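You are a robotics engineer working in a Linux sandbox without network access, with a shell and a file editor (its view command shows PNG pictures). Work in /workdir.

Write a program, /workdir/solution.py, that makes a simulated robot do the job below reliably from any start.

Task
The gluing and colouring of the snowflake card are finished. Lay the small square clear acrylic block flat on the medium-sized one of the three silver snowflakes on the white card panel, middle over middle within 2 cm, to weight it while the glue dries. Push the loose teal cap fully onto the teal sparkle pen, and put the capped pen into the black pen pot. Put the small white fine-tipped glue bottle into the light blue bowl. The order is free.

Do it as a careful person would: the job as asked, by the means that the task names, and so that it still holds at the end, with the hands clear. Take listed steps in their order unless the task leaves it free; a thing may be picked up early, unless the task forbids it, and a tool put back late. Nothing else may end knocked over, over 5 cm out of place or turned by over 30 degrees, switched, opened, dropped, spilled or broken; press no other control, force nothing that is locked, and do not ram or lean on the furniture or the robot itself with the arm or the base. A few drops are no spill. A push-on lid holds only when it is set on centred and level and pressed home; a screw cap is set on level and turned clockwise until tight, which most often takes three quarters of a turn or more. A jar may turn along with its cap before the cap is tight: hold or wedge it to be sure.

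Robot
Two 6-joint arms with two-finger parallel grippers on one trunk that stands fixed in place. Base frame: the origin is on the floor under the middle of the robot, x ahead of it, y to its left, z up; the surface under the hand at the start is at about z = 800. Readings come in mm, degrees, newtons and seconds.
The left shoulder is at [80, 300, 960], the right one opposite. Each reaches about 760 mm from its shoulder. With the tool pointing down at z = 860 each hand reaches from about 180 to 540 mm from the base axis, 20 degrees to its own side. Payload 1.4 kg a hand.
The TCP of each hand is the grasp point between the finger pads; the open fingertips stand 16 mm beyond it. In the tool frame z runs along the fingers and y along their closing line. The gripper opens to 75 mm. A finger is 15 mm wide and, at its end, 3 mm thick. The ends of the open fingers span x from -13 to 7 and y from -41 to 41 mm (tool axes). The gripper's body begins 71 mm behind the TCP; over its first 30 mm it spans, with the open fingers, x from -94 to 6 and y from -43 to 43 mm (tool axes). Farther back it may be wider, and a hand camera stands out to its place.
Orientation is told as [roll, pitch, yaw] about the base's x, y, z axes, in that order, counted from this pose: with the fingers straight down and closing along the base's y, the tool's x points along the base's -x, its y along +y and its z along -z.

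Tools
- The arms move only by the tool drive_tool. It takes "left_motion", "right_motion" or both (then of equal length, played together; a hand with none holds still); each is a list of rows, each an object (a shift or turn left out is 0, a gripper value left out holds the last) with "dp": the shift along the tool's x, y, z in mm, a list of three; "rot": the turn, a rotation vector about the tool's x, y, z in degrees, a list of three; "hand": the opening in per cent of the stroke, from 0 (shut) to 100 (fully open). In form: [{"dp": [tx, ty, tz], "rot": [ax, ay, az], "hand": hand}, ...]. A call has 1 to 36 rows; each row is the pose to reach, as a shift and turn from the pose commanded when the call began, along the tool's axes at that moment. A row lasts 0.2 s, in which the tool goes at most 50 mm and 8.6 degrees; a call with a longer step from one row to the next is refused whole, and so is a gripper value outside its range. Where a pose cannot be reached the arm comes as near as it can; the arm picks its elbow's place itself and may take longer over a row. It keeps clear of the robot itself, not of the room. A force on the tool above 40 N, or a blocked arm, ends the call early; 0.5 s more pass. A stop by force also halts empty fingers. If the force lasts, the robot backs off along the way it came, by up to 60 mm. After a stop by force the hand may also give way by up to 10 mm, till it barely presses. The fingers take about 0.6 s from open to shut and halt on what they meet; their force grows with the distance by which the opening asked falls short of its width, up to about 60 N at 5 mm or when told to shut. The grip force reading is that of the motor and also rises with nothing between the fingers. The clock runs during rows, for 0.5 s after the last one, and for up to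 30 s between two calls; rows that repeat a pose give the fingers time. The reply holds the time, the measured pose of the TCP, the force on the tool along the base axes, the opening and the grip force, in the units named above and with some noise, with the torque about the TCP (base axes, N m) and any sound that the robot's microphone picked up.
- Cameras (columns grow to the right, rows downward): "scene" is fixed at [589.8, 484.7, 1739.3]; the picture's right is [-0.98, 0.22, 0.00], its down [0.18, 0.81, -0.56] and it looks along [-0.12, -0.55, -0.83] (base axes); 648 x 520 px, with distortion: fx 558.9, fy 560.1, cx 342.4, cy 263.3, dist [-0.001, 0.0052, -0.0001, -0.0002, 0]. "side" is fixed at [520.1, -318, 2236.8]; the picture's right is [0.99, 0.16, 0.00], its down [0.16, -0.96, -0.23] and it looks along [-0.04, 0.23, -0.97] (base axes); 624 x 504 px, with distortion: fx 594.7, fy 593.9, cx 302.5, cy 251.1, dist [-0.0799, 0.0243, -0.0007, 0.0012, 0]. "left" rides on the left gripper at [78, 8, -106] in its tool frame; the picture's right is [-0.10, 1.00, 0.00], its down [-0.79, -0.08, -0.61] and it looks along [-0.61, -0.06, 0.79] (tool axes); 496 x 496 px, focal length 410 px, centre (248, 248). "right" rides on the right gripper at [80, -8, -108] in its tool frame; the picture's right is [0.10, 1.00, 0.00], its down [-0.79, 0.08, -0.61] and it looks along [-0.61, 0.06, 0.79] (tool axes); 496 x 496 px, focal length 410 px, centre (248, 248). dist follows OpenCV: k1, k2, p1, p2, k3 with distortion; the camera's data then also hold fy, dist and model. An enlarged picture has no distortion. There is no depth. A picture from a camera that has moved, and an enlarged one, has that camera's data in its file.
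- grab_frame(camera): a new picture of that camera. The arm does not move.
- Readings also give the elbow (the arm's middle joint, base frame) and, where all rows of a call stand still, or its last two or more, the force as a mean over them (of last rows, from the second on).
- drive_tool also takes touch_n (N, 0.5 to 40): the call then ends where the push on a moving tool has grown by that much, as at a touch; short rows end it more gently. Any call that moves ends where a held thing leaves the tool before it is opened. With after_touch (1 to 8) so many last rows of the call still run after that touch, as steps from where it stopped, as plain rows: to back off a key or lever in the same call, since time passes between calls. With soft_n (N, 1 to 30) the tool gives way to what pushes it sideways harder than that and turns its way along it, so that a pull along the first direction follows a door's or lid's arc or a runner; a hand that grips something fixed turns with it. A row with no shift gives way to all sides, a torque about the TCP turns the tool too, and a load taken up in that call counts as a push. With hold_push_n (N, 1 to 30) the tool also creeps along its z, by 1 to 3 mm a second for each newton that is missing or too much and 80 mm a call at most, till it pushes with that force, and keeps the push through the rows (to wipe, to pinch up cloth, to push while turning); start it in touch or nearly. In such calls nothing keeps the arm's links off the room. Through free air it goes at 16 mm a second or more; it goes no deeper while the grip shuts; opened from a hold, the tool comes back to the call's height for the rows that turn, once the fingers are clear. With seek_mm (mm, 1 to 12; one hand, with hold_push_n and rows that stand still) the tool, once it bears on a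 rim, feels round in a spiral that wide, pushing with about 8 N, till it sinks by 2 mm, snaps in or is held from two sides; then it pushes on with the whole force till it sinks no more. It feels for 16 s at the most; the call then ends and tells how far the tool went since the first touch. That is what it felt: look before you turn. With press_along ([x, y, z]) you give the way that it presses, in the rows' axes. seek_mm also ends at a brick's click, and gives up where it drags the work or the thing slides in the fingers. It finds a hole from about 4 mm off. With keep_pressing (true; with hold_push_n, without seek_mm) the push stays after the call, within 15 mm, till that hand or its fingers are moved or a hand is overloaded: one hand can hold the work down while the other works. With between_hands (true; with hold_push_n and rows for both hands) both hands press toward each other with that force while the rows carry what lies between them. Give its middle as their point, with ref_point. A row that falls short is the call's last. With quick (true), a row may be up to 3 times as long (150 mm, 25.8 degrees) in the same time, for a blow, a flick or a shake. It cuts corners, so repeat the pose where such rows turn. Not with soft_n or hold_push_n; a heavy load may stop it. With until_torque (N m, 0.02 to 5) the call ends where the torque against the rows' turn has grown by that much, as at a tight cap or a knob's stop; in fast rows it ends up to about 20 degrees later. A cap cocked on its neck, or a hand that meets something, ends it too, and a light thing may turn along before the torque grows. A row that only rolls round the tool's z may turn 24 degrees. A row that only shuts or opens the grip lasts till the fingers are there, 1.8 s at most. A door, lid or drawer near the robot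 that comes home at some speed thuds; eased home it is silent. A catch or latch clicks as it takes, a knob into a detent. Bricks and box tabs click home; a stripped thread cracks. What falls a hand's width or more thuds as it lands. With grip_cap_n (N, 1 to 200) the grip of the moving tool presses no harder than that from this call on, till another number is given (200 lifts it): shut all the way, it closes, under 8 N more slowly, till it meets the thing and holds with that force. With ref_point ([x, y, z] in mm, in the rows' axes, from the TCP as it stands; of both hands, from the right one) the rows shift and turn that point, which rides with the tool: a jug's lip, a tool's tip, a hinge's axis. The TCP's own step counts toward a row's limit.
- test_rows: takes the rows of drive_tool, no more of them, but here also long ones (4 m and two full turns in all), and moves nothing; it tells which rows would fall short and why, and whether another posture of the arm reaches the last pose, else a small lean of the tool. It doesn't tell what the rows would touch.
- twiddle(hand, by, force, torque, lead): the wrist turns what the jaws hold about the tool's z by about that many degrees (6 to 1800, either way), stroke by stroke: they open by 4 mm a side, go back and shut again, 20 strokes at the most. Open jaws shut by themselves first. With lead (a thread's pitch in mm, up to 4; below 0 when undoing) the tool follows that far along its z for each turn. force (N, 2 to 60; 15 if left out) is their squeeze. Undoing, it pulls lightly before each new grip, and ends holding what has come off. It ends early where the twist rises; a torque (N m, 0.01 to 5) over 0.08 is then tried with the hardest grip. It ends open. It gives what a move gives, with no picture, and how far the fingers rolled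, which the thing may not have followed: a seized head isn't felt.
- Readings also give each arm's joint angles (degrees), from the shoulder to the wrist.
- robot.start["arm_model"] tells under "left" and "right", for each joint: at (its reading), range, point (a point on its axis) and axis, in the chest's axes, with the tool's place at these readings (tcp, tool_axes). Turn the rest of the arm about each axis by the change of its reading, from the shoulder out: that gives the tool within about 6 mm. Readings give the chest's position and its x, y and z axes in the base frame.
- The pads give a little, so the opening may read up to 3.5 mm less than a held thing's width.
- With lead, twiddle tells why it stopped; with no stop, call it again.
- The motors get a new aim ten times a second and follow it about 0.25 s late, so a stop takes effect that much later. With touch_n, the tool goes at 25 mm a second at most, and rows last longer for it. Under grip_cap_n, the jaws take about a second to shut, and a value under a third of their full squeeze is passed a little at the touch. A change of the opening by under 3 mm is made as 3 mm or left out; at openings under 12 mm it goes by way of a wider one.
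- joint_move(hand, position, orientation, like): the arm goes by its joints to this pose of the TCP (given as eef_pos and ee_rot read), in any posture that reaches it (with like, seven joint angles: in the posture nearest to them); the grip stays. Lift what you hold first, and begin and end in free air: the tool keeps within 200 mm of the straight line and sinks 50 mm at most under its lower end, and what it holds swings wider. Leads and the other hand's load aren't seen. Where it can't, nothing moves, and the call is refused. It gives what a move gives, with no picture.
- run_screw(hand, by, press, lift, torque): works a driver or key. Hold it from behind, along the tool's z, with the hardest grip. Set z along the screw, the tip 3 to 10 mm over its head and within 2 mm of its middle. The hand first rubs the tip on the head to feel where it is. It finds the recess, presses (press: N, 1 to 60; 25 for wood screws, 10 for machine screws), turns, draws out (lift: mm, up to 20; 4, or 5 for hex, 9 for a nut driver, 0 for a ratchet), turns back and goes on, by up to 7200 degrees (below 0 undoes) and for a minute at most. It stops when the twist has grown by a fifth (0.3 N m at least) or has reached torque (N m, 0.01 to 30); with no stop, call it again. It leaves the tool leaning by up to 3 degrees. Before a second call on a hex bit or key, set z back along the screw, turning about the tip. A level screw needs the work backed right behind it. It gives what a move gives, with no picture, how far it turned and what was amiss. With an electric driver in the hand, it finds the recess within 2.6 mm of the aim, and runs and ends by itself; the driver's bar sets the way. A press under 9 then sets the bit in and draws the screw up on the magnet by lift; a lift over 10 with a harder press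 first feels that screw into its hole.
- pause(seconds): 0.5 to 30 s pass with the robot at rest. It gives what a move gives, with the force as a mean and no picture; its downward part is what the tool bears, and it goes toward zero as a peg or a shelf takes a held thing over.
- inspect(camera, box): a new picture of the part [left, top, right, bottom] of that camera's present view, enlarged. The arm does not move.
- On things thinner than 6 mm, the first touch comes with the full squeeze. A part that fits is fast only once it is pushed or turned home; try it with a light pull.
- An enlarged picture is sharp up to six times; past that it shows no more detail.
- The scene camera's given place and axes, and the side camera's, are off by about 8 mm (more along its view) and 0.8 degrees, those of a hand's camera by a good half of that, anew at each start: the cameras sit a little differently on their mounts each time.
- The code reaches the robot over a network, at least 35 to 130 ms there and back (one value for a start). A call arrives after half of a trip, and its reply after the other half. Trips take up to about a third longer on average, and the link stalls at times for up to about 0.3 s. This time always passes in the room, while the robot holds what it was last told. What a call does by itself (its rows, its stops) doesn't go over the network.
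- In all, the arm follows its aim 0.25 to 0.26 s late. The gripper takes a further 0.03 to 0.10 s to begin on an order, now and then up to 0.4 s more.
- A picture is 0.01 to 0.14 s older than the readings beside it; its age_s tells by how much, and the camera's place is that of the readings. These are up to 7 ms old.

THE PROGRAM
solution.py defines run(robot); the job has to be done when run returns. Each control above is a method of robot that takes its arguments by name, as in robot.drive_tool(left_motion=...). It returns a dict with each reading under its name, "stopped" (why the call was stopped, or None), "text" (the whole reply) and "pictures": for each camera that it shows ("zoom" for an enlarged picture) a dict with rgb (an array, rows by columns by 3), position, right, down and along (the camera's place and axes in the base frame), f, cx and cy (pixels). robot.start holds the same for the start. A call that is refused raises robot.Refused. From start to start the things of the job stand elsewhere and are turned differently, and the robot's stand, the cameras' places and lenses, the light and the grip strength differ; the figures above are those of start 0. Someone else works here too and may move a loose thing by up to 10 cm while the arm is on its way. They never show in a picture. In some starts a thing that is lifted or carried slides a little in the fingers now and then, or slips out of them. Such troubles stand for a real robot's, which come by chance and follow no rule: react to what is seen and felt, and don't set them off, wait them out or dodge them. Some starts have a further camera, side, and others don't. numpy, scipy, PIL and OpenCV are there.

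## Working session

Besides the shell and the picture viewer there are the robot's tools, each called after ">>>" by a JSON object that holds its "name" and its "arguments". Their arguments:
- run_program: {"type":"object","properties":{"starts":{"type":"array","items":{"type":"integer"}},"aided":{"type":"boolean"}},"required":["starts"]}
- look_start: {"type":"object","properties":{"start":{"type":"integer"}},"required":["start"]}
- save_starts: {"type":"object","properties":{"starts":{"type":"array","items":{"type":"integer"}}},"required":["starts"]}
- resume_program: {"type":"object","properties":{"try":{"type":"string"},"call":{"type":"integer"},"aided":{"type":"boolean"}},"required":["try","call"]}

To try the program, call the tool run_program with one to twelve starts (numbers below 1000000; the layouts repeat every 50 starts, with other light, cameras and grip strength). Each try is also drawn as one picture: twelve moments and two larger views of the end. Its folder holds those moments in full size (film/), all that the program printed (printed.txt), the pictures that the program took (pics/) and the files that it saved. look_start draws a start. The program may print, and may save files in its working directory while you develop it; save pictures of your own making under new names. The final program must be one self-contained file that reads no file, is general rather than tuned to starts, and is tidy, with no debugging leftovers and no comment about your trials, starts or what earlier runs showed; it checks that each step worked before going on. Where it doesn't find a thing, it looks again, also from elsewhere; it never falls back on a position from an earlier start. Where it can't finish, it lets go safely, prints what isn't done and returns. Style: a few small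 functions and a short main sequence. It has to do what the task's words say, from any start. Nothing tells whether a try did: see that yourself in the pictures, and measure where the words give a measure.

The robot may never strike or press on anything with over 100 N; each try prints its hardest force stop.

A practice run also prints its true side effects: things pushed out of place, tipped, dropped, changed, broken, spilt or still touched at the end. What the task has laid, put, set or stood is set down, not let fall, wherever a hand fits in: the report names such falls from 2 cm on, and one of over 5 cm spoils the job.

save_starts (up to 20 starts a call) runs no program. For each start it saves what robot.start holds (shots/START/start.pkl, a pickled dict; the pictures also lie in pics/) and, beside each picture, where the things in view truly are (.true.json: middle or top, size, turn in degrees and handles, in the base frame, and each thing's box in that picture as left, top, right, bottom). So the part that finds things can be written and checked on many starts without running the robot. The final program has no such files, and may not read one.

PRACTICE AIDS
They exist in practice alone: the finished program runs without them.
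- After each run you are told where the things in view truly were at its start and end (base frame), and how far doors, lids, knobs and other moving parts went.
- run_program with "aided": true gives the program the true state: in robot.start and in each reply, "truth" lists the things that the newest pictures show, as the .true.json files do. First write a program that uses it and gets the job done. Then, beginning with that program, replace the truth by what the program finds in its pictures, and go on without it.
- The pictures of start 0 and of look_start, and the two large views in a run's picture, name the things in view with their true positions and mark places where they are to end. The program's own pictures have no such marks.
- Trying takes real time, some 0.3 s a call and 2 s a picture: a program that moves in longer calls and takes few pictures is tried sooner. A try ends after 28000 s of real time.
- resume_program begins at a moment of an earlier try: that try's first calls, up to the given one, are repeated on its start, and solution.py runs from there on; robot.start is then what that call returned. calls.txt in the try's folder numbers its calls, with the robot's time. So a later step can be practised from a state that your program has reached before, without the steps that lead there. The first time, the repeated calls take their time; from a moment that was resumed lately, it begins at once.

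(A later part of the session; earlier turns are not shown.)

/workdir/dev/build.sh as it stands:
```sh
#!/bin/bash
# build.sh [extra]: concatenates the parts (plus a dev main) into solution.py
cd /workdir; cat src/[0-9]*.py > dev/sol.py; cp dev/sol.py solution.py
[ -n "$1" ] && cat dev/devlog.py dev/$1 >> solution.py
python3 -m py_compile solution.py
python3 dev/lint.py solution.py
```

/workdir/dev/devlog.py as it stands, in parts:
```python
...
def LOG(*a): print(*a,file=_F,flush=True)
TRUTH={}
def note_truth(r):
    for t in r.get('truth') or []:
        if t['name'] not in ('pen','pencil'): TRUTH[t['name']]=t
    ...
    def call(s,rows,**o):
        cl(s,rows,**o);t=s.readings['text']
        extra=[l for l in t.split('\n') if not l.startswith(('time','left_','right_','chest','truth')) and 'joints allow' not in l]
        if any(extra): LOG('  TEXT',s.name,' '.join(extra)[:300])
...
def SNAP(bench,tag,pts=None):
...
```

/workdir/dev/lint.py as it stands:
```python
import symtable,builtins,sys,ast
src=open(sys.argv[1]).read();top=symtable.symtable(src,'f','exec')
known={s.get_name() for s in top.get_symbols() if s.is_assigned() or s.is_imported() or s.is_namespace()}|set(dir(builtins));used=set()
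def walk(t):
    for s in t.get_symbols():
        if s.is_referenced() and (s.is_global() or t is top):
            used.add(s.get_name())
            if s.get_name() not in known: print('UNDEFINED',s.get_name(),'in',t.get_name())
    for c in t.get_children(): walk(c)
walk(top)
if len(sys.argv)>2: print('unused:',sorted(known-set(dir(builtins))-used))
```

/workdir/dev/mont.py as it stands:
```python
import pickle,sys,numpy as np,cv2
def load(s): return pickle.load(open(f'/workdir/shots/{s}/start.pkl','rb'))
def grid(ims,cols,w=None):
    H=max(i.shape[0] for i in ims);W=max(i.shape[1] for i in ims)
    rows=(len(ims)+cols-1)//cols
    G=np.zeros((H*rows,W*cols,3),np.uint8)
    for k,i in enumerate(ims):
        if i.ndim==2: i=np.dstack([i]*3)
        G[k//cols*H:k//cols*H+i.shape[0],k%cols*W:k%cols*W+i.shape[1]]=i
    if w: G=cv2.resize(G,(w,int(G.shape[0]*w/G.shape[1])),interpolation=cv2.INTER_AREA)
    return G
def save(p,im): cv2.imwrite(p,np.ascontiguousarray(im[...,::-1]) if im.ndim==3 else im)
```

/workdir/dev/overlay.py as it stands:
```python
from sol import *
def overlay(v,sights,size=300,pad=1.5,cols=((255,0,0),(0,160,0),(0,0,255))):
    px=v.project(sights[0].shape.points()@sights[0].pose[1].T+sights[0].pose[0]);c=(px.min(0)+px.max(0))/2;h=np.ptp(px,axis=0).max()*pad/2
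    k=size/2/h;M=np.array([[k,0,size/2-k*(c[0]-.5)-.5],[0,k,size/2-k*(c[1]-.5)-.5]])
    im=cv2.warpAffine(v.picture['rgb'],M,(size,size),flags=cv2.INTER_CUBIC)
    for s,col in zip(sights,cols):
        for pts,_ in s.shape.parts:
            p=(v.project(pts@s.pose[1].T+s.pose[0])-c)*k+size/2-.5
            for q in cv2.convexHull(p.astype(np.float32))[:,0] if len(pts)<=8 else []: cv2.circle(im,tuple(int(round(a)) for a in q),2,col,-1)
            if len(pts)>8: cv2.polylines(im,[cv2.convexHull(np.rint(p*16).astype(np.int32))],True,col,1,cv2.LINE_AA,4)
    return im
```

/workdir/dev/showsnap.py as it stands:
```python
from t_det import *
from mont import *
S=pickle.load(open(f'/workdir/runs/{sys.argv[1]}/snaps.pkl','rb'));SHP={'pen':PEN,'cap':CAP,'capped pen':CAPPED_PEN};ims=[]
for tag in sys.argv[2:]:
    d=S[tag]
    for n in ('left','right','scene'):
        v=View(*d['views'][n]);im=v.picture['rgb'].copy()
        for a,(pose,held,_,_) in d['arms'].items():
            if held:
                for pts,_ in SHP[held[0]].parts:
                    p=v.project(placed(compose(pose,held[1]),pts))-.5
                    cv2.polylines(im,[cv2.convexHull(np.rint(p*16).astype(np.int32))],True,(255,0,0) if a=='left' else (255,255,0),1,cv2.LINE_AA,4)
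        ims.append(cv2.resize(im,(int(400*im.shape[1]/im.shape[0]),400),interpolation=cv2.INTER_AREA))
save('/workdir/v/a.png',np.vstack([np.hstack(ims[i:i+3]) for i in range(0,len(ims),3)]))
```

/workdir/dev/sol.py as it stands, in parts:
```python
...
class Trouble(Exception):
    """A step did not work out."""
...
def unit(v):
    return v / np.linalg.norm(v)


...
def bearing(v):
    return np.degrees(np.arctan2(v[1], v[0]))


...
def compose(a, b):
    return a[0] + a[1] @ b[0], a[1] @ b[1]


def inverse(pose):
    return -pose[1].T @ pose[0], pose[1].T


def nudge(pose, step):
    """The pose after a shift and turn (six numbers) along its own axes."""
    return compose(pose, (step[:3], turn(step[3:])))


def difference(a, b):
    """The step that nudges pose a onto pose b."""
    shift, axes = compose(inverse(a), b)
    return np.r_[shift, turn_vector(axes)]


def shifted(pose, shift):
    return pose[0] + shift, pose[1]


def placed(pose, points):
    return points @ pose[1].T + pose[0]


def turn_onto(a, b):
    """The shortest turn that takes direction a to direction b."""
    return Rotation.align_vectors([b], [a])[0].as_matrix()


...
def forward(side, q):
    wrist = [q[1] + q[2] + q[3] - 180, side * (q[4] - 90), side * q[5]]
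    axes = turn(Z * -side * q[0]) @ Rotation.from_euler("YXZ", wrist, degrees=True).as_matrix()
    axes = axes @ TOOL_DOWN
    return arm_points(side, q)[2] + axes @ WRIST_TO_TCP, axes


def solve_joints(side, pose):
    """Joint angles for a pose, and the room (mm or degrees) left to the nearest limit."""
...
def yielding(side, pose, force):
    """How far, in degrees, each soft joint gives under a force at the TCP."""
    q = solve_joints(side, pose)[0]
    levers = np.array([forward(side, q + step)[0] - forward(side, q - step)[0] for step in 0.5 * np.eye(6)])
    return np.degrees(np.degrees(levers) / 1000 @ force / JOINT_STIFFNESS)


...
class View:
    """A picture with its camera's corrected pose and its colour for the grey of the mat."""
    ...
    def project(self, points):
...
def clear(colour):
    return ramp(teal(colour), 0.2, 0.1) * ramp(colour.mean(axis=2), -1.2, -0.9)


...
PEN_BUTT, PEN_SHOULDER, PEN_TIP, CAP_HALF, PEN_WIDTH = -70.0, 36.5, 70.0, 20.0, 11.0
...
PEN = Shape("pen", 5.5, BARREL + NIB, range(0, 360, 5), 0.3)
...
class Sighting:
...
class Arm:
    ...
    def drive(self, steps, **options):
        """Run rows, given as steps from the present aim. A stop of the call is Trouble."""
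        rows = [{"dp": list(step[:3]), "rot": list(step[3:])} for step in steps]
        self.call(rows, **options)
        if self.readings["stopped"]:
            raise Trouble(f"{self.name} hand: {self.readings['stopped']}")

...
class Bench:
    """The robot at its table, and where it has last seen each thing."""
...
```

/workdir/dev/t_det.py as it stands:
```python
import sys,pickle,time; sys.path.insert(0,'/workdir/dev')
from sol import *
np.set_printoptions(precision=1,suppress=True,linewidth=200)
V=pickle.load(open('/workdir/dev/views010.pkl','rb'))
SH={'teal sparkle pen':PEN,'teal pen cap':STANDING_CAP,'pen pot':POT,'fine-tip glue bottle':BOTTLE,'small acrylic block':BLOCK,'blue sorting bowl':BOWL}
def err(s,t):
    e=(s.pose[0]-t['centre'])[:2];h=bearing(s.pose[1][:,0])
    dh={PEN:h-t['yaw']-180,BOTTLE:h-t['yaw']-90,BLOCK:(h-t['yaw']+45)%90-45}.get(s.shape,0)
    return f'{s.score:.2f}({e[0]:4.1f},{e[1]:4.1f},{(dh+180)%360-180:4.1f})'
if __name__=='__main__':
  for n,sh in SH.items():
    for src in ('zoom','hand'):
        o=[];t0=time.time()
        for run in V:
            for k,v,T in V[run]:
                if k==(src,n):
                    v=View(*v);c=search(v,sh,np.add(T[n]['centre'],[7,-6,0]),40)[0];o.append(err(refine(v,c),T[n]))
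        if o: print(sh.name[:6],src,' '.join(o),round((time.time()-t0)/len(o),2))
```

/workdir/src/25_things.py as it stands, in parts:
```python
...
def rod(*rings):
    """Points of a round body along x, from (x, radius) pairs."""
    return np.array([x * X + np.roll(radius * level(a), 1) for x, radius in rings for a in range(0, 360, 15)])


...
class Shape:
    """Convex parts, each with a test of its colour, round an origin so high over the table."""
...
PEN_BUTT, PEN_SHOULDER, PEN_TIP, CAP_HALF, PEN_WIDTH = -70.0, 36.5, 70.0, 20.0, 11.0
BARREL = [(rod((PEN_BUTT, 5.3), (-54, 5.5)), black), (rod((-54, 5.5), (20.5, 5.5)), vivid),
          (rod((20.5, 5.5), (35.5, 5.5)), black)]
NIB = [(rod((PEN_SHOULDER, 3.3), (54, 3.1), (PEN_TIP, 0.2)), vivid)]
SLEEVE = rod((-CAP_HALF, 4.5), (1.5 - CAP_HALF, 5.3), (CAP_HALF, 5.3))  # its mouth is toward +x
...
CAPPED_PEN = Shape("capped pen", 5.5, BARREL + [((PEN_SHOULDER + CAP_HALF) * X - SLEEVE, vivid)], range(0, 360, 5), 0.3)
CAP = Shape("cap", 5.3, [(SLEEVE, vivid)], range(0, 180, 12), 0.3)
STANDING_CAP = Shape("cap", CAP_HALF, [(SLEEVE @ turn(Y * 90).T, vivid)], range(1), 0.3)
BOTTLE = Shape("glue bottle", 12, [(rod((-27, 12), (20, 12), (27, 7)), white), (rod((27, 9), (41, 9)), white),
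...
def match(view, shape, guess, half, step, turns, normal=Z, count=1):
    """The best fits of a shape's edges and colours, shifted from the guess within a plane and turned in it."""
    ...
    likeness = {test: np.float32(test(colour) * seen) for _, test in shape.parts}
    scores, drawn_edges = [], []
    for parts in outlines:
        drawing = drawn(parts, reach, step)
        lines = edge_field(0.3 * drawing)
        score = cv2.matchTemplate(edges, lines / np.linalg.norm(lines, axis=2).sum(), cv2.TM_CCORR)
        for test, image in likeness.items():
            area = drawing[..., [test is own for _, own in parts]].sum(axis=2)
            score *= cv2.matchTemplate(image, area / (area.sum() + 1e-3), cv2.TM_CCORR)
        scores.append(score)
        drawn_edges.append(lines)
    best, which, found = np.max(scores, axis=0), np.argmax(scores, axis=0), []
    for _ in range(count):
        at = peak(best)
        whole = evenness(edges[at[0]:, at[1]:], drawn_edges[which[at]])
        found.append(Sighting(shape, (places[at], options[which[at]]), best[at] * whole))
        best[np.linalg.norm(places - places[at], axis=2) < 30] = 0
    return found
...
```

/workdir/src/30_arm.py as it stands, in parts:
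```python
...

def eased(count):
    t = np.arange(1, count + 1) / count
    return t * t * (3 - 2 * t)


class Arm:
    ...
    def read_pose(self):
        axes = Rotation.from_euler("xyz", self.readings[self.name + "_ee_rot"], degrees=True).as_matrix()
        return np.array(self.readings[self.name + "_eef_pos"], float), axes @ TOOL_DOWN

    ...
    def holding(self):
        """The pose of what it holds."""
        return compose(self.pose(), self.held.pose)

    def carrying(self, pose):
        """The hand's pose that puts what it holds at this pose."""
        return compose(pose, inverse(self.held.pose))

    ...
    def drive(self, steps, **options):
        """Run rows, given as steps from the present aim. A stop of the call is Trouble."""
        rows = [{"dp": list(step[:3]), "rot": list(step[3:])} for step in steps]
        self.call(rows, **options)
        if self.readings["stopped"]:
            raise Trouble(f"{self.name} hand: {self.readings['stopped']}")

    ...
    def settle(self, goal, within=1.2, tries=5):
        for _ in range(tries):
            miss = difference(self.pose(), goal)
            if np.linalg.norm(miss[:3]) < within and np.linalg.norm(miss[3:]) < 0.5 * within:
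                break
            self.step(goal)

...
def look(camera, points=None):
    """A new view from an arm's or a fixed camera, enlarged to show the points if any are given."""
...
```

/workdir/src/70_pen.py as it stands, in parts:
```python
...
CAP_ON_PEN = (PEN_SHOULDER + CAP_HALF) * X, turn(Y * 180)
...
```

View /workdir/v/a.png

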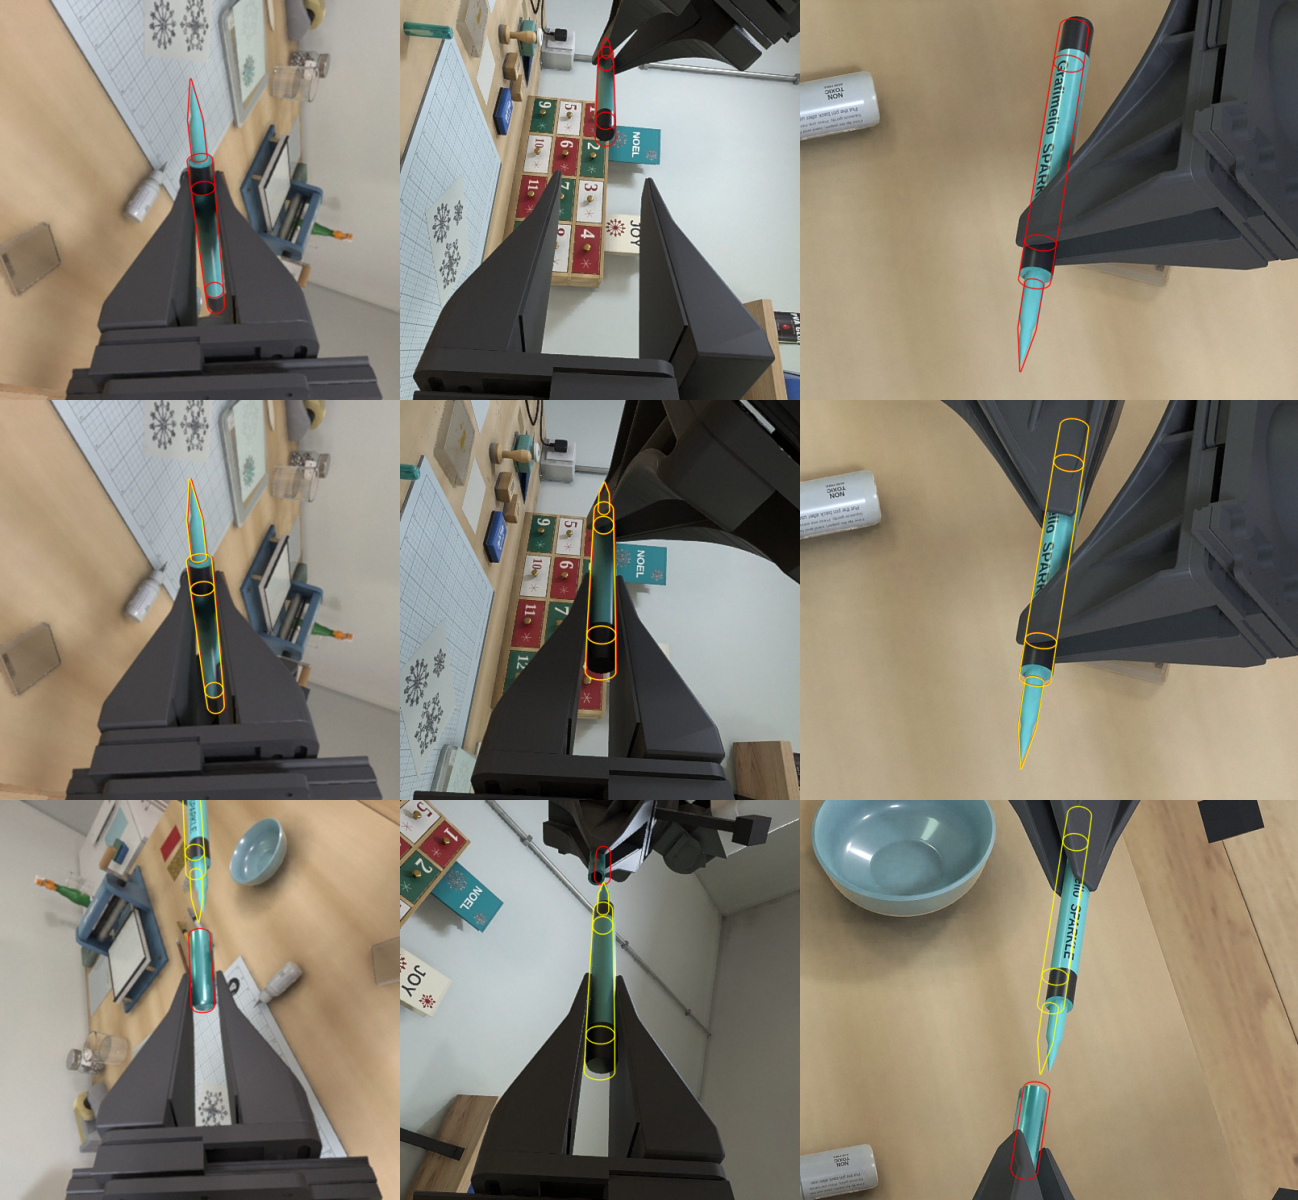

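```bash
cd /workdir/dev && python3 - <<'E'
from t_det import *
from mont import *
S=pickle.load(open('/workdir/runs/014_start0/snaps.pkl','rb'));ims=[]
for tag in ('apart','near'):
  d=S[tag];pose,held,_,_=d['arms']['left'];c=compose(pose,held[1]);m=placed(c,X*20)
  for n,h in (('left',70),('right',40),('scene',130)):
    v=View(*d['views'][n]);u=v.project(m).astype(int);im=v.picture['rgb'];u=np.clip(u,h,np.array(im.shape[1::-1])-h)
    im=im[u[1]-h:u[1]+h,u[0]-h:u[0]+h]
    if n=='right': im=np.clip(im*2.2,0,255).astype(np.uint8)
    ims.append(cv2.resize(im,(400,400),interpolation=cv2.INTER_CUBIC))
save('../v/a.png',grid(ims,3))
E
```

```text
(no output)
```

View /workdir/v/a.png

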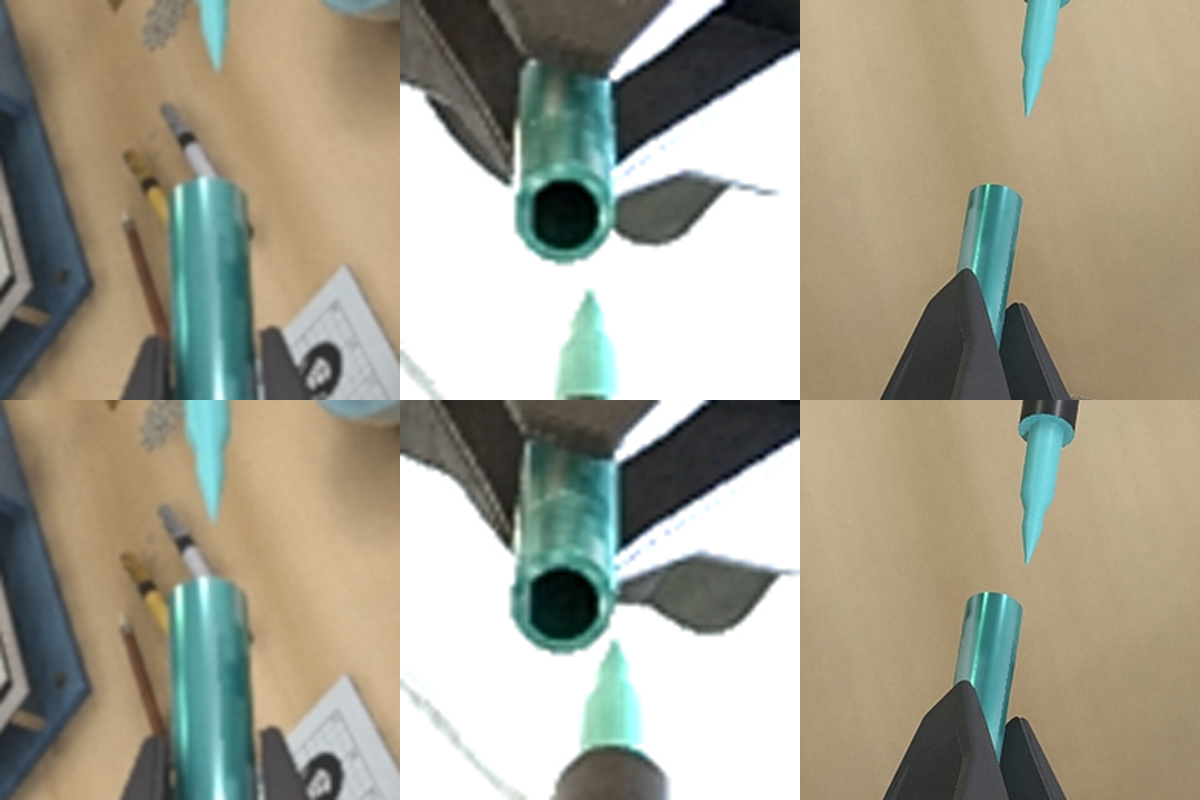

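```bash
cd /workdir && python3 - <<'E'
s=open('src/25_things.py').read()
s=s.replace('''CAP = Shape("cap", 5.3, [(SLEEVE, vivid)], range(0, 180, 12), 0.3)
''','''CAP = Shape("cap", 5.3, [(SLEEVE, vivid), (rod((CAP_HALF, 3.7)), any_colour)], range(0, 360, 12), 0.3)
PEN_POINT = Shape("pen", 5.5, [(rod((-15, 5.5), (20.5, 5.5)), vivid), (BARREL[2][0], any_colour), *NIB], range(1), 0.15)
''')
s+='''

def triangulate(views, shape, pose):
    """The pose of a slim thing in the air, fitted in turn to views from two sides."""
    for half, step, angle in ((12, 0.7, 2.5), (4, 0.4, 1.0), (1.5, 0.25, 0.3)):
        for view in views:
            axis = pose[1][:, 0]
            normal = unit(np.cross(axis, np.cross(view.pose[0] - pose[0], axis)))
            found = match(view, shape, pose, half, step, angle * np.arange(-4, 5), normal)[0]
            pose = found.pose
    return found
'''
open('src/25_things.py','w').write(s)
E
dev/build.sh; cat > dev/t_tri.py <<'E'
from t_det import *
from mont import *
from overlay import overlay
S=pickle.load(open(f'/workdir/runs/{sys.argv[1]}/snaps.pkl','rb'));ims=[];rng=np.random.default_rng(0)
for tag in sys.argv[2:]:
    d=S[tag];Vs=[View(*d['views'][n]) for n in ('right','left')]
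    for k in range(4):
        F=[];t=time.time()
        for a,sh in (('left',CAP),('right',PEN_POINT)):
            pose,held,_,_=d['arms'][a];g=nudge(compose(pose,held[1]),rng.normal(size=6)*[3,3,3,0,3,3]*(k>0));F.append(triangulate(Vs,sh,g))
        c,p=F;tip=placed(inverse(c.pose),placed(p.pose,X*70))-X*20
        print(tag,'tip in cap',tip,'angle',np.degrees(c.pose[1].T@p.pose[1][:,0])[1:],'cap',c.pose[0],'pen',p.pose[0],round(bearing(p.pose[1][:,0]),1),round(c.score,2),round(p.score,2),round(time.time()-t,1))
        if k==0:
            for v in Vs+[View(*d['views']['scene'])]: ims.append(overlay(v,[c,p],330,2.6))
save('../v/a.png',grid(ims,3))
E
cd dev; python3 t_tri.py 014_start0 apart near
```

```text
UNDEFINED SNAP in hand_over_pen
apart tip in cap [ 29.3 -27.4  -2.5] angle [15.1 -0.8] cap [ 497.6   77.6 1066.5] pen [ 462.1  -42.2 1077.5] 70.1 -0.0 0.52 0.8
apart tip in cap [ 33.2 -25.9  -2.8] angle [13.9 -3.5] cap [ 501.7   79.1 1065.3] pen [ 462.1  -42.3 1077.7] 70.0 -0.0 0.52 0.7
apart tip in cap [ 30.5 -26.5  -2.9] angle [15.9 -3.8] cap [ 501.6   77.  1065.2] pen [ 462.2  -42.3 1077.7] 70.1 -0.0 0.51 0.8
apart tip in cap [ 24.9 -26.9  -4.5] angle [18.1  4.2] cap [ 496.3   74.4 1069.9] pen [ 462.3  -42.3 1077.7] 70.3 0.0 0.52 1.0
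near tip in cap [ 21.2 -24.9  -6.6] angle [14.5 -2.8] cap [ 497.5   65.4 1062.6] pen [ 461.   -44.7 1077.4] 69.9 -0.0 0.68 0.7
near tip in cap [ 30.2 -23.4  -5.6] angle [14.  -3.2] cap [ 502.7   72.2 1064.6] pen [ 460.8  -44.6 1077.6] 69.6 -0.0 0.66 0.7
near tip in cap [ 21.4 -23.   -5.5] angle [16.9  5.2] cap [ 495.8   66.9 1070.5] pen [ 461.   -44.6 1077.5] 69.8 0.0 0.67 0.8
near tip in cap [ 13.1 -29.1  -5.2] angle [20.2  3.3] cap [ 491.1   63.3 1064.9] pen [ 461.1  -44.5 1077.5] 69.9 -0.0 0.67 1.3
```

View /workdir/v/a.png

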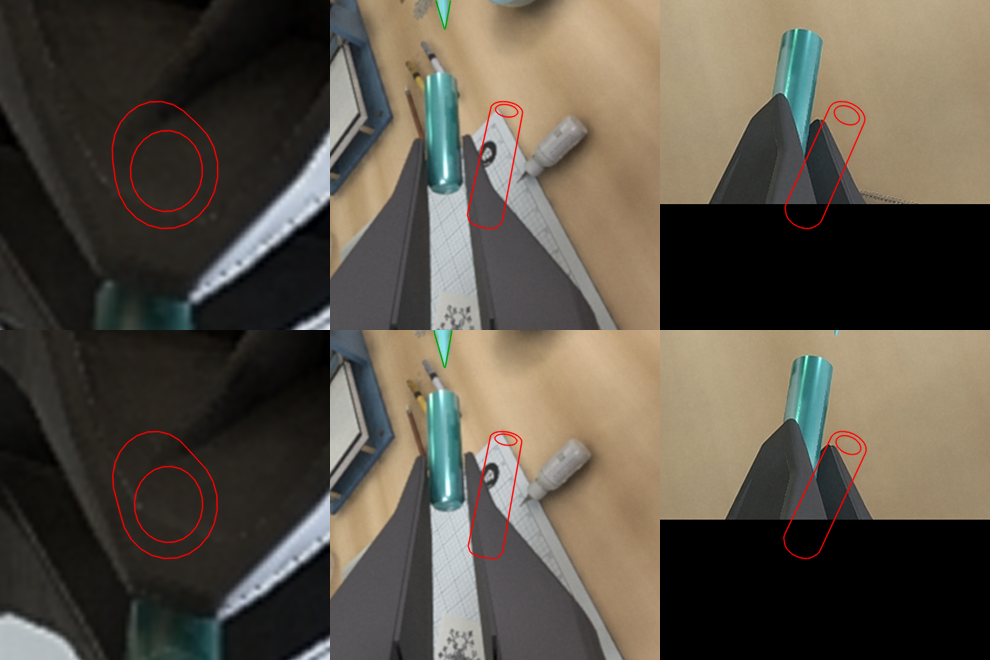

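```bash
cd /workdir && python3 - <<'E'
s=open('src/25_things.py').read()
s=s.replace('''            score *= cv2.matchTemplate(image, area / (area.sum() + 1e-3), cv2.TM_CCORR)
''','''            if area.sum() > 1:
                score *= cv2.matchTemplate(image, area / area.sum(), cv2.TM_CCORR)
''')
open('src/25_things.py','w').write(s)
E
dev/build.sh >/dev/null; cd dev; python3 t_tri.py 014_start0 apart near
```

```text
apart tip in cap [21.3  3.  -2.8] angle [-0.1 -0.3] cap [ 503.8   61.1 1078.1] pen [ 462.1  -42.2 1077.5] 70.1 0.66 0.52 0.7
apart tip in cap [21.7  2.6 -3.1] angle [-0.1  1. ] cap [ 503.5   61.5 1078.4] pen [ 462.1  -42.3 1077.7] 70.0 0.66 0.52 0.7
apart tip in cap [21.8  2.9 -2.5] angle [-0.1 -0.2] cap [ 503.8   61.4 1078. ] pen [ 462.2  -42.3 1077.7] 70.1 0.67 0.51 0.7
apart tip in cap [21.7  3.1 -3.1] angle [-0.4  0.3] cap [ 503.7   61.5 1078.4] pen [ 462.3  -42.3 1077.7] 70.3 0.66 0.52 0.7
near tip in cap [ 9.9  1.8 -5.6] angle [-0.3  0.9] cap [ 499.8   47.6 1075.9] pen [ 461.   -44.7 1077.4] 69.9 0.65 0.68 0.7
near tip in cap [10.   1.5 -5.4] angle [0.1 1.1] cap [ 499.9   47.6 1075.7] pen [ 460.8  -44.6 1077.6] 69.6 0.64 0.66 0.7
near tip in cap [ 9.6  1.7 -5.5] angle [-0.   0.8] cap [ 499.9   47.3 1075.8] pen [ 461.   -44.6 1077.5] 69.8 0.65 0.67 0.7
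near tip in cap [ 9.7  2.  -5.5] angle [-0.2  1.4] cap [ 499.8   47.6 1075.9] pen [ 461.1  -44.5 1077.5] 69.9 0.65 0.67 0.7
```

View /workdir/v/a.png

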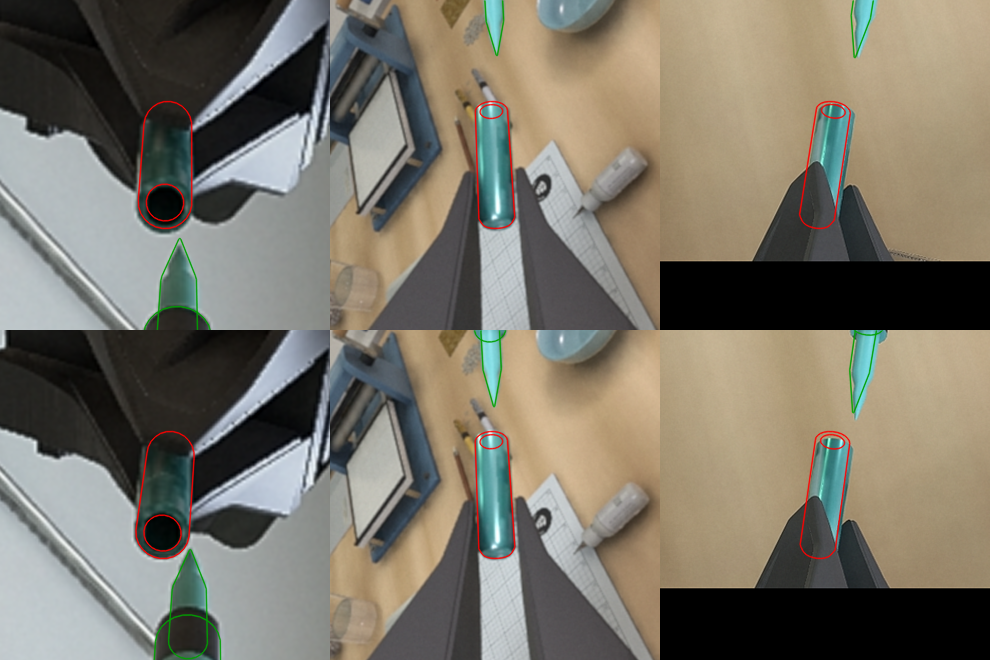

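```bash
cd /workdir && tail -3 runs/014_start0/calls.txt | cut -c1-200; cat >> src/70_pen.py <<'E'


def sight_pen_and_cap(bench):
    """Look with both hands' cameras, and note how each hand holds its part."""
    views = look(bench.right), look(bench.left)
    for arm, shape in zip(bench.arms, (CAP, PEN_POINT)):
        found = triangulate(views, shape, arm.holding())
        if found.score < 0.15:
            raise Trouble(f"the {shape.name} is not seen in the {arm.name} hand")
        arm.held.pose = compose(inverse(arm.pose()), found.pose)


def cap_offset(bench):
    """Where the cap's mouth is, in the pen's axes, from its seat."""
    return placed(compose(inverse(bench.right.holding()), bench.left.holding()), CAP_HALF * X) - PEN_SHOULDER * X


def cap_short_of_seat(bench, gap):
    """The left hand's pose that has the cap in line with the pen, so far from its seat."""
    pen, axes = bench.right.holding(), bench.left.holding()[1]
    return bench.left.carrying((placed(pen, CAP_ON_PEN[0] + gap * X), turn_onto(axes[:, 0], -pen[1][:, 0]) @ axes))


def press_together(bench, forces):
    """Aim each joint past its place by just what it yields, so that the hands push without shifting."""
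    axis, motions = bench.right.holding()[1][:, 0], {}
    for arm in bench.arms:
        q = solve_joints(arm.side, arm.read_pose())[0]
        give = yielding(arm.side, arm.read_pose(), -arm.side * axis)
        aims = [forward(arm.side, q + give * force) for force in forces]
        motions[arm.name + "_motion"] = [as_row(difference(aims[0], aim)) for aim in aims[1:]]
    bench.left.readings.update(bench.left.robot.drive_tool(**motions))
E
python3 - <<'E'
s=open('/workdir/src/30_arm.py').read()
s=s.replace('''        rows = [{"dp": list(step[:3]), "rot": list(step[3:])} for step in steps]
        self.call(rows, **options)
''','''        self.call([as_row(step) for step in steps], **options)
''').replace('''def eased(count):''','''def as_row(step):
    return {"dp": list(step[:3]), "rot": list(step[3:])}


def eased(count):''')
open('/workdir/src/30_arm.py','w').write(s)
E
cat >> dev/devlog.py <<'E'
class Proxy:
    def __init__(s,robot,start): s._r=robot;s.start=start
    def __getattr__(s,n): return getattr(s._r,n)
def resume(robot,rundir):
    n=int(rundir.split('start')[-1]);st=pickle.load(open(f'/workdir/runs/{rundir}/state.pkl','rb'))
    bench=Bench(Proxy(robot,pickle.load(open(f'/workdir/shots/{n}/start.pkl','rb'))));bench.left.readings.update(robot.pause(seconds=0.5))
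    for a,e,g in zip(bench.arms,st['errors'],st['grey']): a.errors,a.grey=e,g
    for c,(e,g) in zip(bench.cameras,st['cams']): c.error,c.grey=e,g
    bench.flake=st['flake'];return bench,st
def true_gap(bench):
    TRUTH.clear();note_truth(bench.left.robot.grab_frame(camera='scene'));p,c=TRUTH.get('teal sparkle pen'),TRUTH.get('teal pen cap')
    return p and c and (round(float(np.linalg.norm(np.subtract(p['centre'],c['centre'])))-56.5,1),p['centre'],p['yaw'],p['tilt'],c['yaw'],c['tilt'])
def CAPLOG(bench,tag,see=True):
    l,r=bench.arms;u=r.holding()[1][:,0];k=cap_offset(bench);text=[x for x in l.readings['text'].split('\n') if not x.startswith(('time','left_','right_','chest','truth')) and 'joints allow' not in x]
    ang=np.degrees(r.holding()[1].T@l.holding()[1][:,0])[1:];v=None
    if see:
        keep=[a.held.pose for a in bench.arms]
        try: sight_pen_and_cap(bench);v=cap_offset(bench),np.degrees(r.holding()[1].T@l.holding()[1][:,0])[1:]
        except Trouble as e: v=e
        for a,h in zip(bench.arms,keep): a.held.pose=h
    LOG(tag,'kin',k,ang,'seen',v,'F',round(u@l.readings['left_force'],1),round(u@l.readings['right_force'],1),'true',true_gap(bench),l.readings['stopped'],text)
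E
cat > dev/m_c.py <<'E'
def run(robot):
    bench,st=resume(robot,'014_start0');left,right=bench.arms
    left.held,right.held=Sighting(CAP,st['held'][0]),Sighting(PEN,st['held'][1])
    for _ in range(5):
        sight_pen_and_cap(bench);CAPLOG(bench,'look',False)
        if np.linalg.norm(cap_offset(bench)[1:])<0.8: break
        left.settle(cap_short_of_seat(bench,42),within=0.7)
    for gap in (36,30,24,18,12,8,4,0):
        left.step(cap_short_of_seat(bench,gap),speed=20);CAPLOG(bench,gap)
    SNAP(bench,'loose')
    F=[0,5,10,15,20,25,30]
    for a,b in zip(F,F[1:]):
        press_together(bench,np.linspace(a,b,4));CAPLOG(bench,f'push{b}')
    press_together(bench,np.linspace(30,0,12));CAPLOG(bench,'eased');SNAP(bench,'seated')
E
dev/build.sh m_c.py
```

```text
156 207.5 s grab_frame
157 207.6 s inspect
158 207.7 s grab_frame
```

>>> {"name": "resume_program", "arguments": {"try": "runs/014_start0", "call": 158, "aided": true}}

```text
start 0: the program ran to its end; ended at 272 s after 109 calls; force stops 0; side effects: pen teal is still touched; pen teal/cap is still touched; picture: runs/015_start0/film.png
truly, at the start (base frame, mm): small acrylic block middle [452.0, -39.0, 805.0], turned -28.0 degrees; medium silver snowflake middle [727.0, 3.0, 804.0], turned -88.0 degrees; teal sparkle pen middle [495.0, 99.0, 806.0], turned -90.0 degrees; pen pot middle [446.0, 280.0, 849.0], turned 5.0 degrees; fine-tip glue bottle middle [575.0, -120.0, 812.0], turned -90.0 degrees; blue sorting bowl middle [487.0, -332.0, 821.0], turned 37.0 degrees; pen middle [430.0, 304.0, 875.0], turned -59.0 degrees; marker pen middle [429.0, 281.0, 871.0], turned 112.0 degrees; pencil middle [433.0, 251.0, 889.0], turned 67.0 degrees; pencil middle [459.0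, 309.0, 889.0], turned -114.0 degrees; pen middle [463.0, 257.0, 875.0], turned 125.0 degrees; pen middle [474.0, 282.0, 875.0], turned -173.0 degrees; silver sparkle pen middle [664.0, -368.0, 806.0], turned 95.0 degrees; glue nozzle middle [615.0, -120.0, 812.0], turned -90.0 degrees; silver pen cap middle [669.0, -424.0, 806.0], turned 95.0 degrees; teal pen cap middle [560.0, 130.0, 820.0], turned -90.0 degrees
truly, at the end (base frame, mm): small acrylic block middle [452.0, -39.0, 805.0], turned -28.0 degrees; medium silver snowflake middle [727.0, 3.0, 804.0], turned -88.0 degrees; teal sparkle pen middle [457.0, -40.0, 1080.0], turned -20.0 degrees; pen pot middle [446.0, 280.0, 849.0], turned 5.0 degrees; fine-tip glue bottle middle [575.0, -120.0, 812.0], turned -90.0 degrees; blue sorting bowl middle [487.0, -332.0, 821.0], turned 37.0 degrees; teal pen cap middle [476.0, 13.0, 1081.0], turned -20.0 degrees; pencil middle [433.0, 251.0, 889.0], turned 67.0 degrees; pen middle [463.0, 257.0, 875.0], turned 125.0 degrees; glue nozzle middle [615.0, -120.0, 812.0], turned -90.0 degrees; pen middle [474.0, 282.0, 875.0], turned -173.0 degrees; marker pen middle [429.0, 281.0, 871.0], turned 112.0 degrees; pencil middle [459.0, 309.0, 889.0], turned -114.0 degrees; pen middle [430.0, 304.0, 875.0], turned -59.0 degrees; small silver snowflake middle [769.0, 33.0, 804.0], turned -67.0 degrees; white card panel middle [768.0, -5.0, 804.0], turned -129.0 degrees
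```

```bash
cd /workdir && sed 's/array//g; s/  */ /g' runs/015_start0/log.txt | cut -c1-260; cd dev; python3 showsnap.py 015_start0 loose seated
```

```text
look kin [43.2 5.1 -1.5] [1.3 0. ] seen None F 2.5 1.6 true (43.4, [459.0, -40.0, 1078.0], -20.0, 89, -20.0, 89) None []
look kin [41.7 -1.8 -1.9] [0.5 0.2] seen None F -5.2 1.1 true (41.7, [459.0, -40.0, 1078.0], -20.0, 89, -21.0, 90) None []
look kin [41.5 -3.3 -1.2] [-1.7 0.5] seen None F -6.2 1.6 true (41.3, [459.0, -40.0, 1078.0], -20.0, 89, -21.0, 91) None []
look kin [41.6 2. 2.7] [-0.3 0. ] seen None F 1.1 1.2 true (41.3, [459.0, -40.0, 1078.0], -20.0, 89, -20.0, 90) None []
look kin [41. -3.4 -0.9] [ 0. -0.1] seen None F -1.0 1.5 true (41.6, [459.0, -40.0, 1078.0], -20.0, 89, -20.0, 90) None []
36 kin [40. 4.5 0.4] [-0. -0.3] seen (([43. , 4.5, 0.4]), ([ 1.9, -0.4])) F 2.9 1.5 true (42.3, [459.0, -40.0, 1078.0], -20.0, 89, -20.0, 90) None []
30 kin [29.3 0.4 0.3] [-0.3 -0.5] seen (([32. , 0.5, 0.7]), ([0.2, 0.4])) F 4.7 2.0 true (31.8, [459.0, -40.0, 1078.0], -20.0, 89, -20.0, 90) None []
24 kin [24.1 1.6 2.2] [-0. -0.1] seen (([27. , 1.6, 2.7]), ([0.9, 0.2])) F 2.5 1.0 true (26.7, [458.0, -40.0, 1078.0], -20.0, 89, -20.0, 90) None []
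18 kin [18.7 -1.5 -2. ] [-0. 0.1] seen (([21.3, -1.1, -1.8]), ([ 2.7, -0.2])) F 2.7 1.6 true (21.4, [458.0, -40.0, 1078.0], -20.0, 89, -20.0, 89) None []
12 kin [11.3 0.7 1.8] [0.1 0. ] seen (([14. , 1.1, 2.5]), ([ 0.5, -0.3])) F 5.9 1.6 true (13.7, [458.0, -40.0, 1078.0], -20.0, 89, -20.0, 89) None []
8 kin [8.7 0.6 0.4] [0. 0.] seen (([10.7, 0.9, 1.6]), ([-0.1, -0.5])) F 2.1 0.5 true (10.6, [458.0, -40.0, 1078.0], -20.0, 89, -20.0, 89) None []
4 kin [ 4.2 0.2 -1.4] [ 0.2 -0.4] seen (([ 6.8, 0.1, -0.7]), ([ 0. , -0.5])) F 4.8 0.8 true (6.8, [458.0, -40.0, 1078.0], -20.0, 89, -20.0, 90) None []
0 kin [ 0.3 -0.9 1. ] [-0.2 0.2] seen (([2.5, 0.1, 1.6]), ([ 1.4, -0.4])) F 0.2 1.1 true (2.6, [458.0, -40.0, 1078.0], -20.0, 89, -20.0, 89) None []
loose left cap open 12.2 F [-0.8, 0.5, -1.7] est [ 479.3 11.5 1077.6] -110.0 true ([477.0, 16.0, 1079.0], -20.0, 89) in tool [ 4.2 2.2 18.4] vs [ 2.6 0.5 23.1]
loose right pen open 10.2 F [2.2, 0.4, -0.3] est [ 461.3 -42.3 1077.4] 70.2 true ([458.0, -40.0, 1078.0], -20.0, 89) in tool [ 8.3 3.2 39.3] vs [ 5.9 0. 38.6]
push5 kin [-4.9 -0.2 -0.8] [-1. 0.7] seen (([-0.1, -0.1, 0.4]), ([2.6, 0.3])) F 0.9 -3.3 true (0.8, [457.0, -40.0, 1080.0], -20.0, 89, -20.0, 89) None []
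push10 kin [-7.1 -0.4 -1. ] [-1. 0.8] seen (([-0.7, 0.4, -0.2]), ([2.9, 0.3])) F 4.4 -8.0 true (0.8, [457.0, -40.0, 1080.0], -20.0, 89, -21.0, 89) None []
push15 kin [-9.6 -0.1 -1.5] [-1.2 0.7] seen (([-0.9, 0.5, 0.2]), ([2.3, 0.1])) F 10.0 -13.1 true (-0.2, [457.0, -40.0, 1080.0], -20.0, 89, -20.0, 89) None ['heard: snap']
push20 kin [-11.5 -0.3 -1.6] [-1.2 1.2] seen (([-0.9, 0.8, -0.1]), ([2.2, 0. ])) F 12.8 -16.9 true (-1.5, [457.0, -39.0, 1079.0], -20.0, 89, -20.0, 89) None []
push25 kin [-13.6 -0.3 -2.2] [-1.3 1.2] seen (([-0.6, 0.2, 0.4]), ([2. , 0.6])) F 20.0 -21.6 true (-1.5, [457.0, -39.0, 1080.0], -20.0, 89, -20.0, 89) None []
push30 kin [-15.7 -0.4 -2.8] [-1.5 1.2] seen (([-2.2, 0.2, -0.1]), ([1.6, 1. ])) F 24.5 -25.4 true (-1.1, [457.0, -39.0, 1080.0], -20.0, 89, -20.0, 89) None []
eased kin [-2.4 0. -0.4] [-0.2 0.1] seen (([-0.7, -0.2, 0.2]), ([ 2.8, -0. ])) F 1.2 0.3 true (-0.2, [457.0, -40.0, 1080.0], -20.0, 89, -20.0, 89) None []
seated left cap open 12.2 F [2.6, 0.4, 0.3] est [ 478.9 9.4 1079.7] -109.7 true ([476.0, 13.0, 1081.0], -20.0, 89) in tool [ 4.8 2.4 19.2] vs [ 2.6 0.5 23.1]
seated right pen open 10.2 F [0.9, 0.0, -1.0] est [ 460.5 -41.5 1078.8] 70.5 true ([457.0, -40.0, 1080.0], -20.0, 89) in tool [ 7.7 3.6 38.6] vs [ 5.9 0. 38.6]
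```

View /workdir/v/a.png

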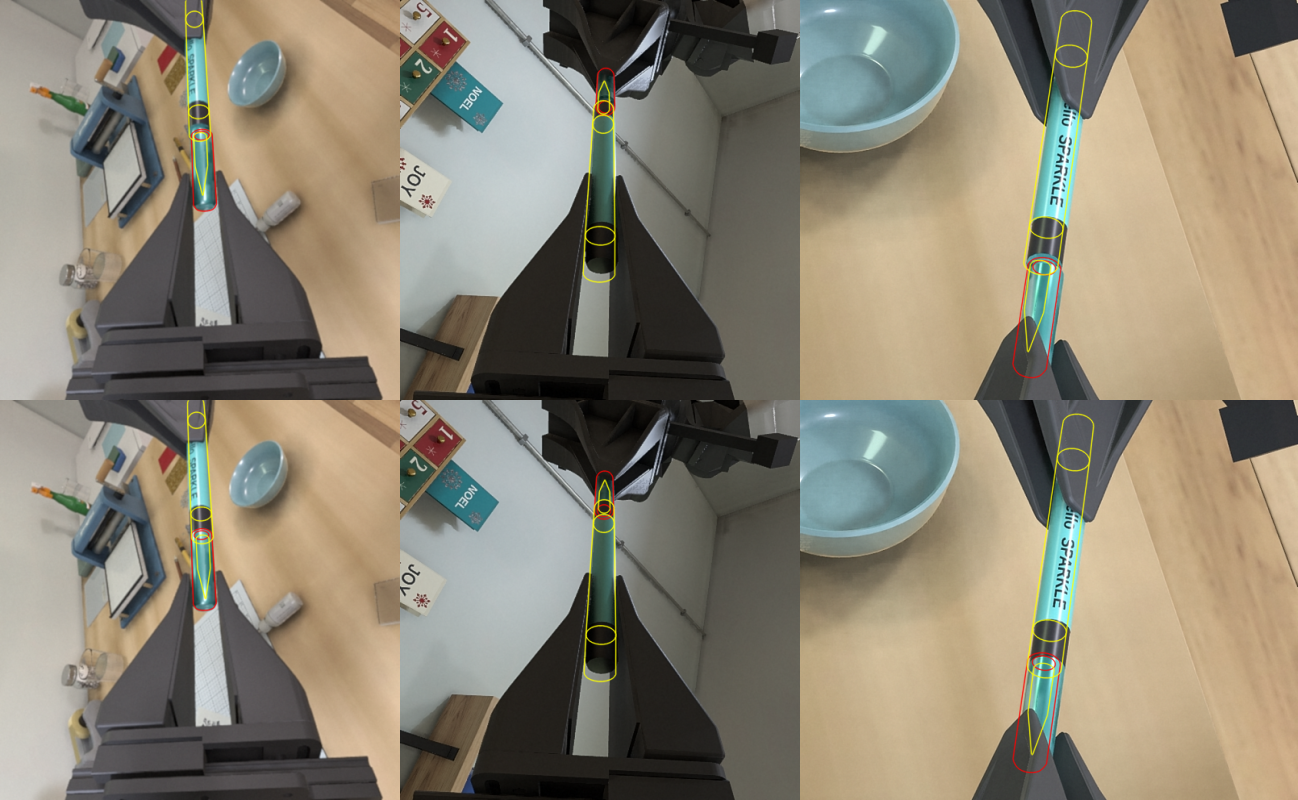

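```bash
cd /workdir && cat > dev/m_d.py <<'E'
def run(robot):
    bench,st=resume(robot,'014_start0');left,right=bench.arms
    left.step(shifted(left.pose(),np.array([20,60,0])))
    q0=solve_joints(1,left.read_pose())[0];S=np.array([.15,.15,.2,.4,.4,.4]);D=[];a=0
    for d in [1]*12+[-1]*24+[1]*16+[0,0]+[-12,12,-12,12.5,-12,13,-12,11]:
        left.drive([difference(forward(1,q0+S*a),forward(1,q0+S*(a+d*t))) for t in ((1,) if abs(d)<2 else eased(5))]);a+=d
        D.append(np.r_[a,(solve_joints(1,left.read_pose())[0]-q0)/S])
        if d==0: left.readings.update(robot.pause(seconds=3))
    np.save('D.npy',D)
E
dev/build.sh m_d.py
```

```text
(no output)
```

>>> {"name": "resume_program", "arguments": {"try": "runs/014_start0", "call": 158, "aided": true}}

```text
start 0: the program ran to its end; ended at 278 s after 66 calls; force stops 0; side effects: pen teal is still touched; pen teal/cap is still touched; picture: runs/016_start0/film.png
truly, at the start (base frame, mm): small acrylic block middle [452.0, -39.0, 805.0], turned -28.0 degrees; medium silver snowflake middle [727.0, 3.0, 804.0], turned -88.0 degrees; teal sparkle pen middle [495.0, 99.0, 806.0], turned -90.0 degrees; pen pot middle [446.0, 280.0, 849.0], turned 5.0 degrees; fine-tip glue bottle middle [575.0, -120.0, 812.0], turned -90.0 degrees; blue sorting bowl middle [487.0, -332.0, 821.0], turned 37.0 degrees; pen middle [430.0, 304.0, 875.0], turned -59.0 degrees; marker pen middle [429.0, 281.0, 871.0], turned 112.0 degrees; pencil middle [433.0, 251.0, 889.0], turned 67.0 degrees; pencil middle [459.0, 309.0, 889.0], turned -114.0 degrees; pen middle [463.0, 257.0, 875.0], turned 125.0 degrees; pen middle [474.0, 282.0, 875.0], turned -173.0 degrees; silver sparkle pen middle [664.0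, -368.0, 806.0], turned 95.0 degrees; glue nozzle middle [615.0, -120.0, 812.0], turned -90.0 degrees; silver pen cap middle [669.0, -424.0, 806.0], turned 95.0 degrees; teal pen cap middle [560.0, 130.0, 820.0], turned -90.0 degrees
truly, at the end (base frame, mm): small acrylic block middle [452.0, -39.0, 805.0], turned -28.0 degrees; medium silver snowflake middle [727.0, 3.0, 804.0], turned -88.0 degrees; teal sparkle pen middle [458.0, -41.0, 1079.0], turned -20.0 degrees; pen pot middle [446.0, 280.0, 849.0], turned 5.0 degrees; fine-tip glue bottle middle [575.0, -120.0, 812.0], turned -90.0 degrees; blue sorting bowl middle [487.0, -332.0, 821.0], turned 37.0 degrees; teal pen cap middle [515.0, 102.0, 1067.0], turned -20.0 degrees; pencil middle [433.0, 251.0, 889.0], turned 67.0 degrees; pen middle [463.0, 257.0, 875.0], turned 125.0 degrees; pen middle [474.0, 282.0, 875.0], turned -173.0 degrees; pencil middle [459.0, 309.0, 889.0], turned -114.0 degrees; marker pen middle [429.0, 281.0, 871.0], turned 112.0 degrees; pen middle [430.0, 304.0, 875.0], turned -59.0 degrees; glue nozzle middle [615.0, -120.0, 812.0], turned -90.0 degrees; large acrylic block middle [655.0, 275.0, 806.0], turned -82.0 degrees; small silver snowflake middle [769.0, 33.0, 804.0], turned -67.0 degrees
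```

```bash
cd /workdir && python3 - <<'E'
import numpy as np,cv2
D=np.load('runs/016_start0/D.npy');S=np.array([.15,.15,.2,.4,.4,.4])
im=np.full((600,1200,3),255,np.uint8)
for j in range(6):
    ox,oy=j%3*400,j//3*300
    for c,col in((0,(160,160,160)),(j+1,(0,0,255))):
        p=np.c_[ox+10+np.arange(len(D))*6,oy+150-D[:,c]*9].astype(np.int32);cv2.polylines(im,[p],False,col,1,cv2.LINE_AA)
        for q in p: cv2.circle(im,tuple(map(int,q)),2,col,-1)
    cv2.putText(im,f'q{j} step {S[j]}',(ox+10,oy+20),0,.5,(0,0,0))
cv2.imwrite('v/a.png',im)
np.set_printoptions(precision=2,suppress=True,linewidth=200);print(((D[:,1:]-D[:,:1])*S)[-9:])
E
```

```text
[[-0.23 -1.62  3.36 -2.08 -1.13  0.56]
 [ 0.12  0.71 -0.87  2.58  0.39  0.04]
 [-0.17 -0.97  1.36 -1.49 -0.88  0.24]
 [-0.03  0.1   0.14  1.8   0.1   0.05]
 [-0.24 -0.65  0.69 -1.9  -1.   -0.09]
 [ 0.18  0.74 -0.81  1.44  0.4   0.57]
 [-0.19 -0.76  1.24 -2.   -0.84  0.33]
 [ 0.18  0.12  0.62  1.27  0.42  0.62]
 [-0.29 -1.32  2.05 -1.86 -1.25  0.28]]
```

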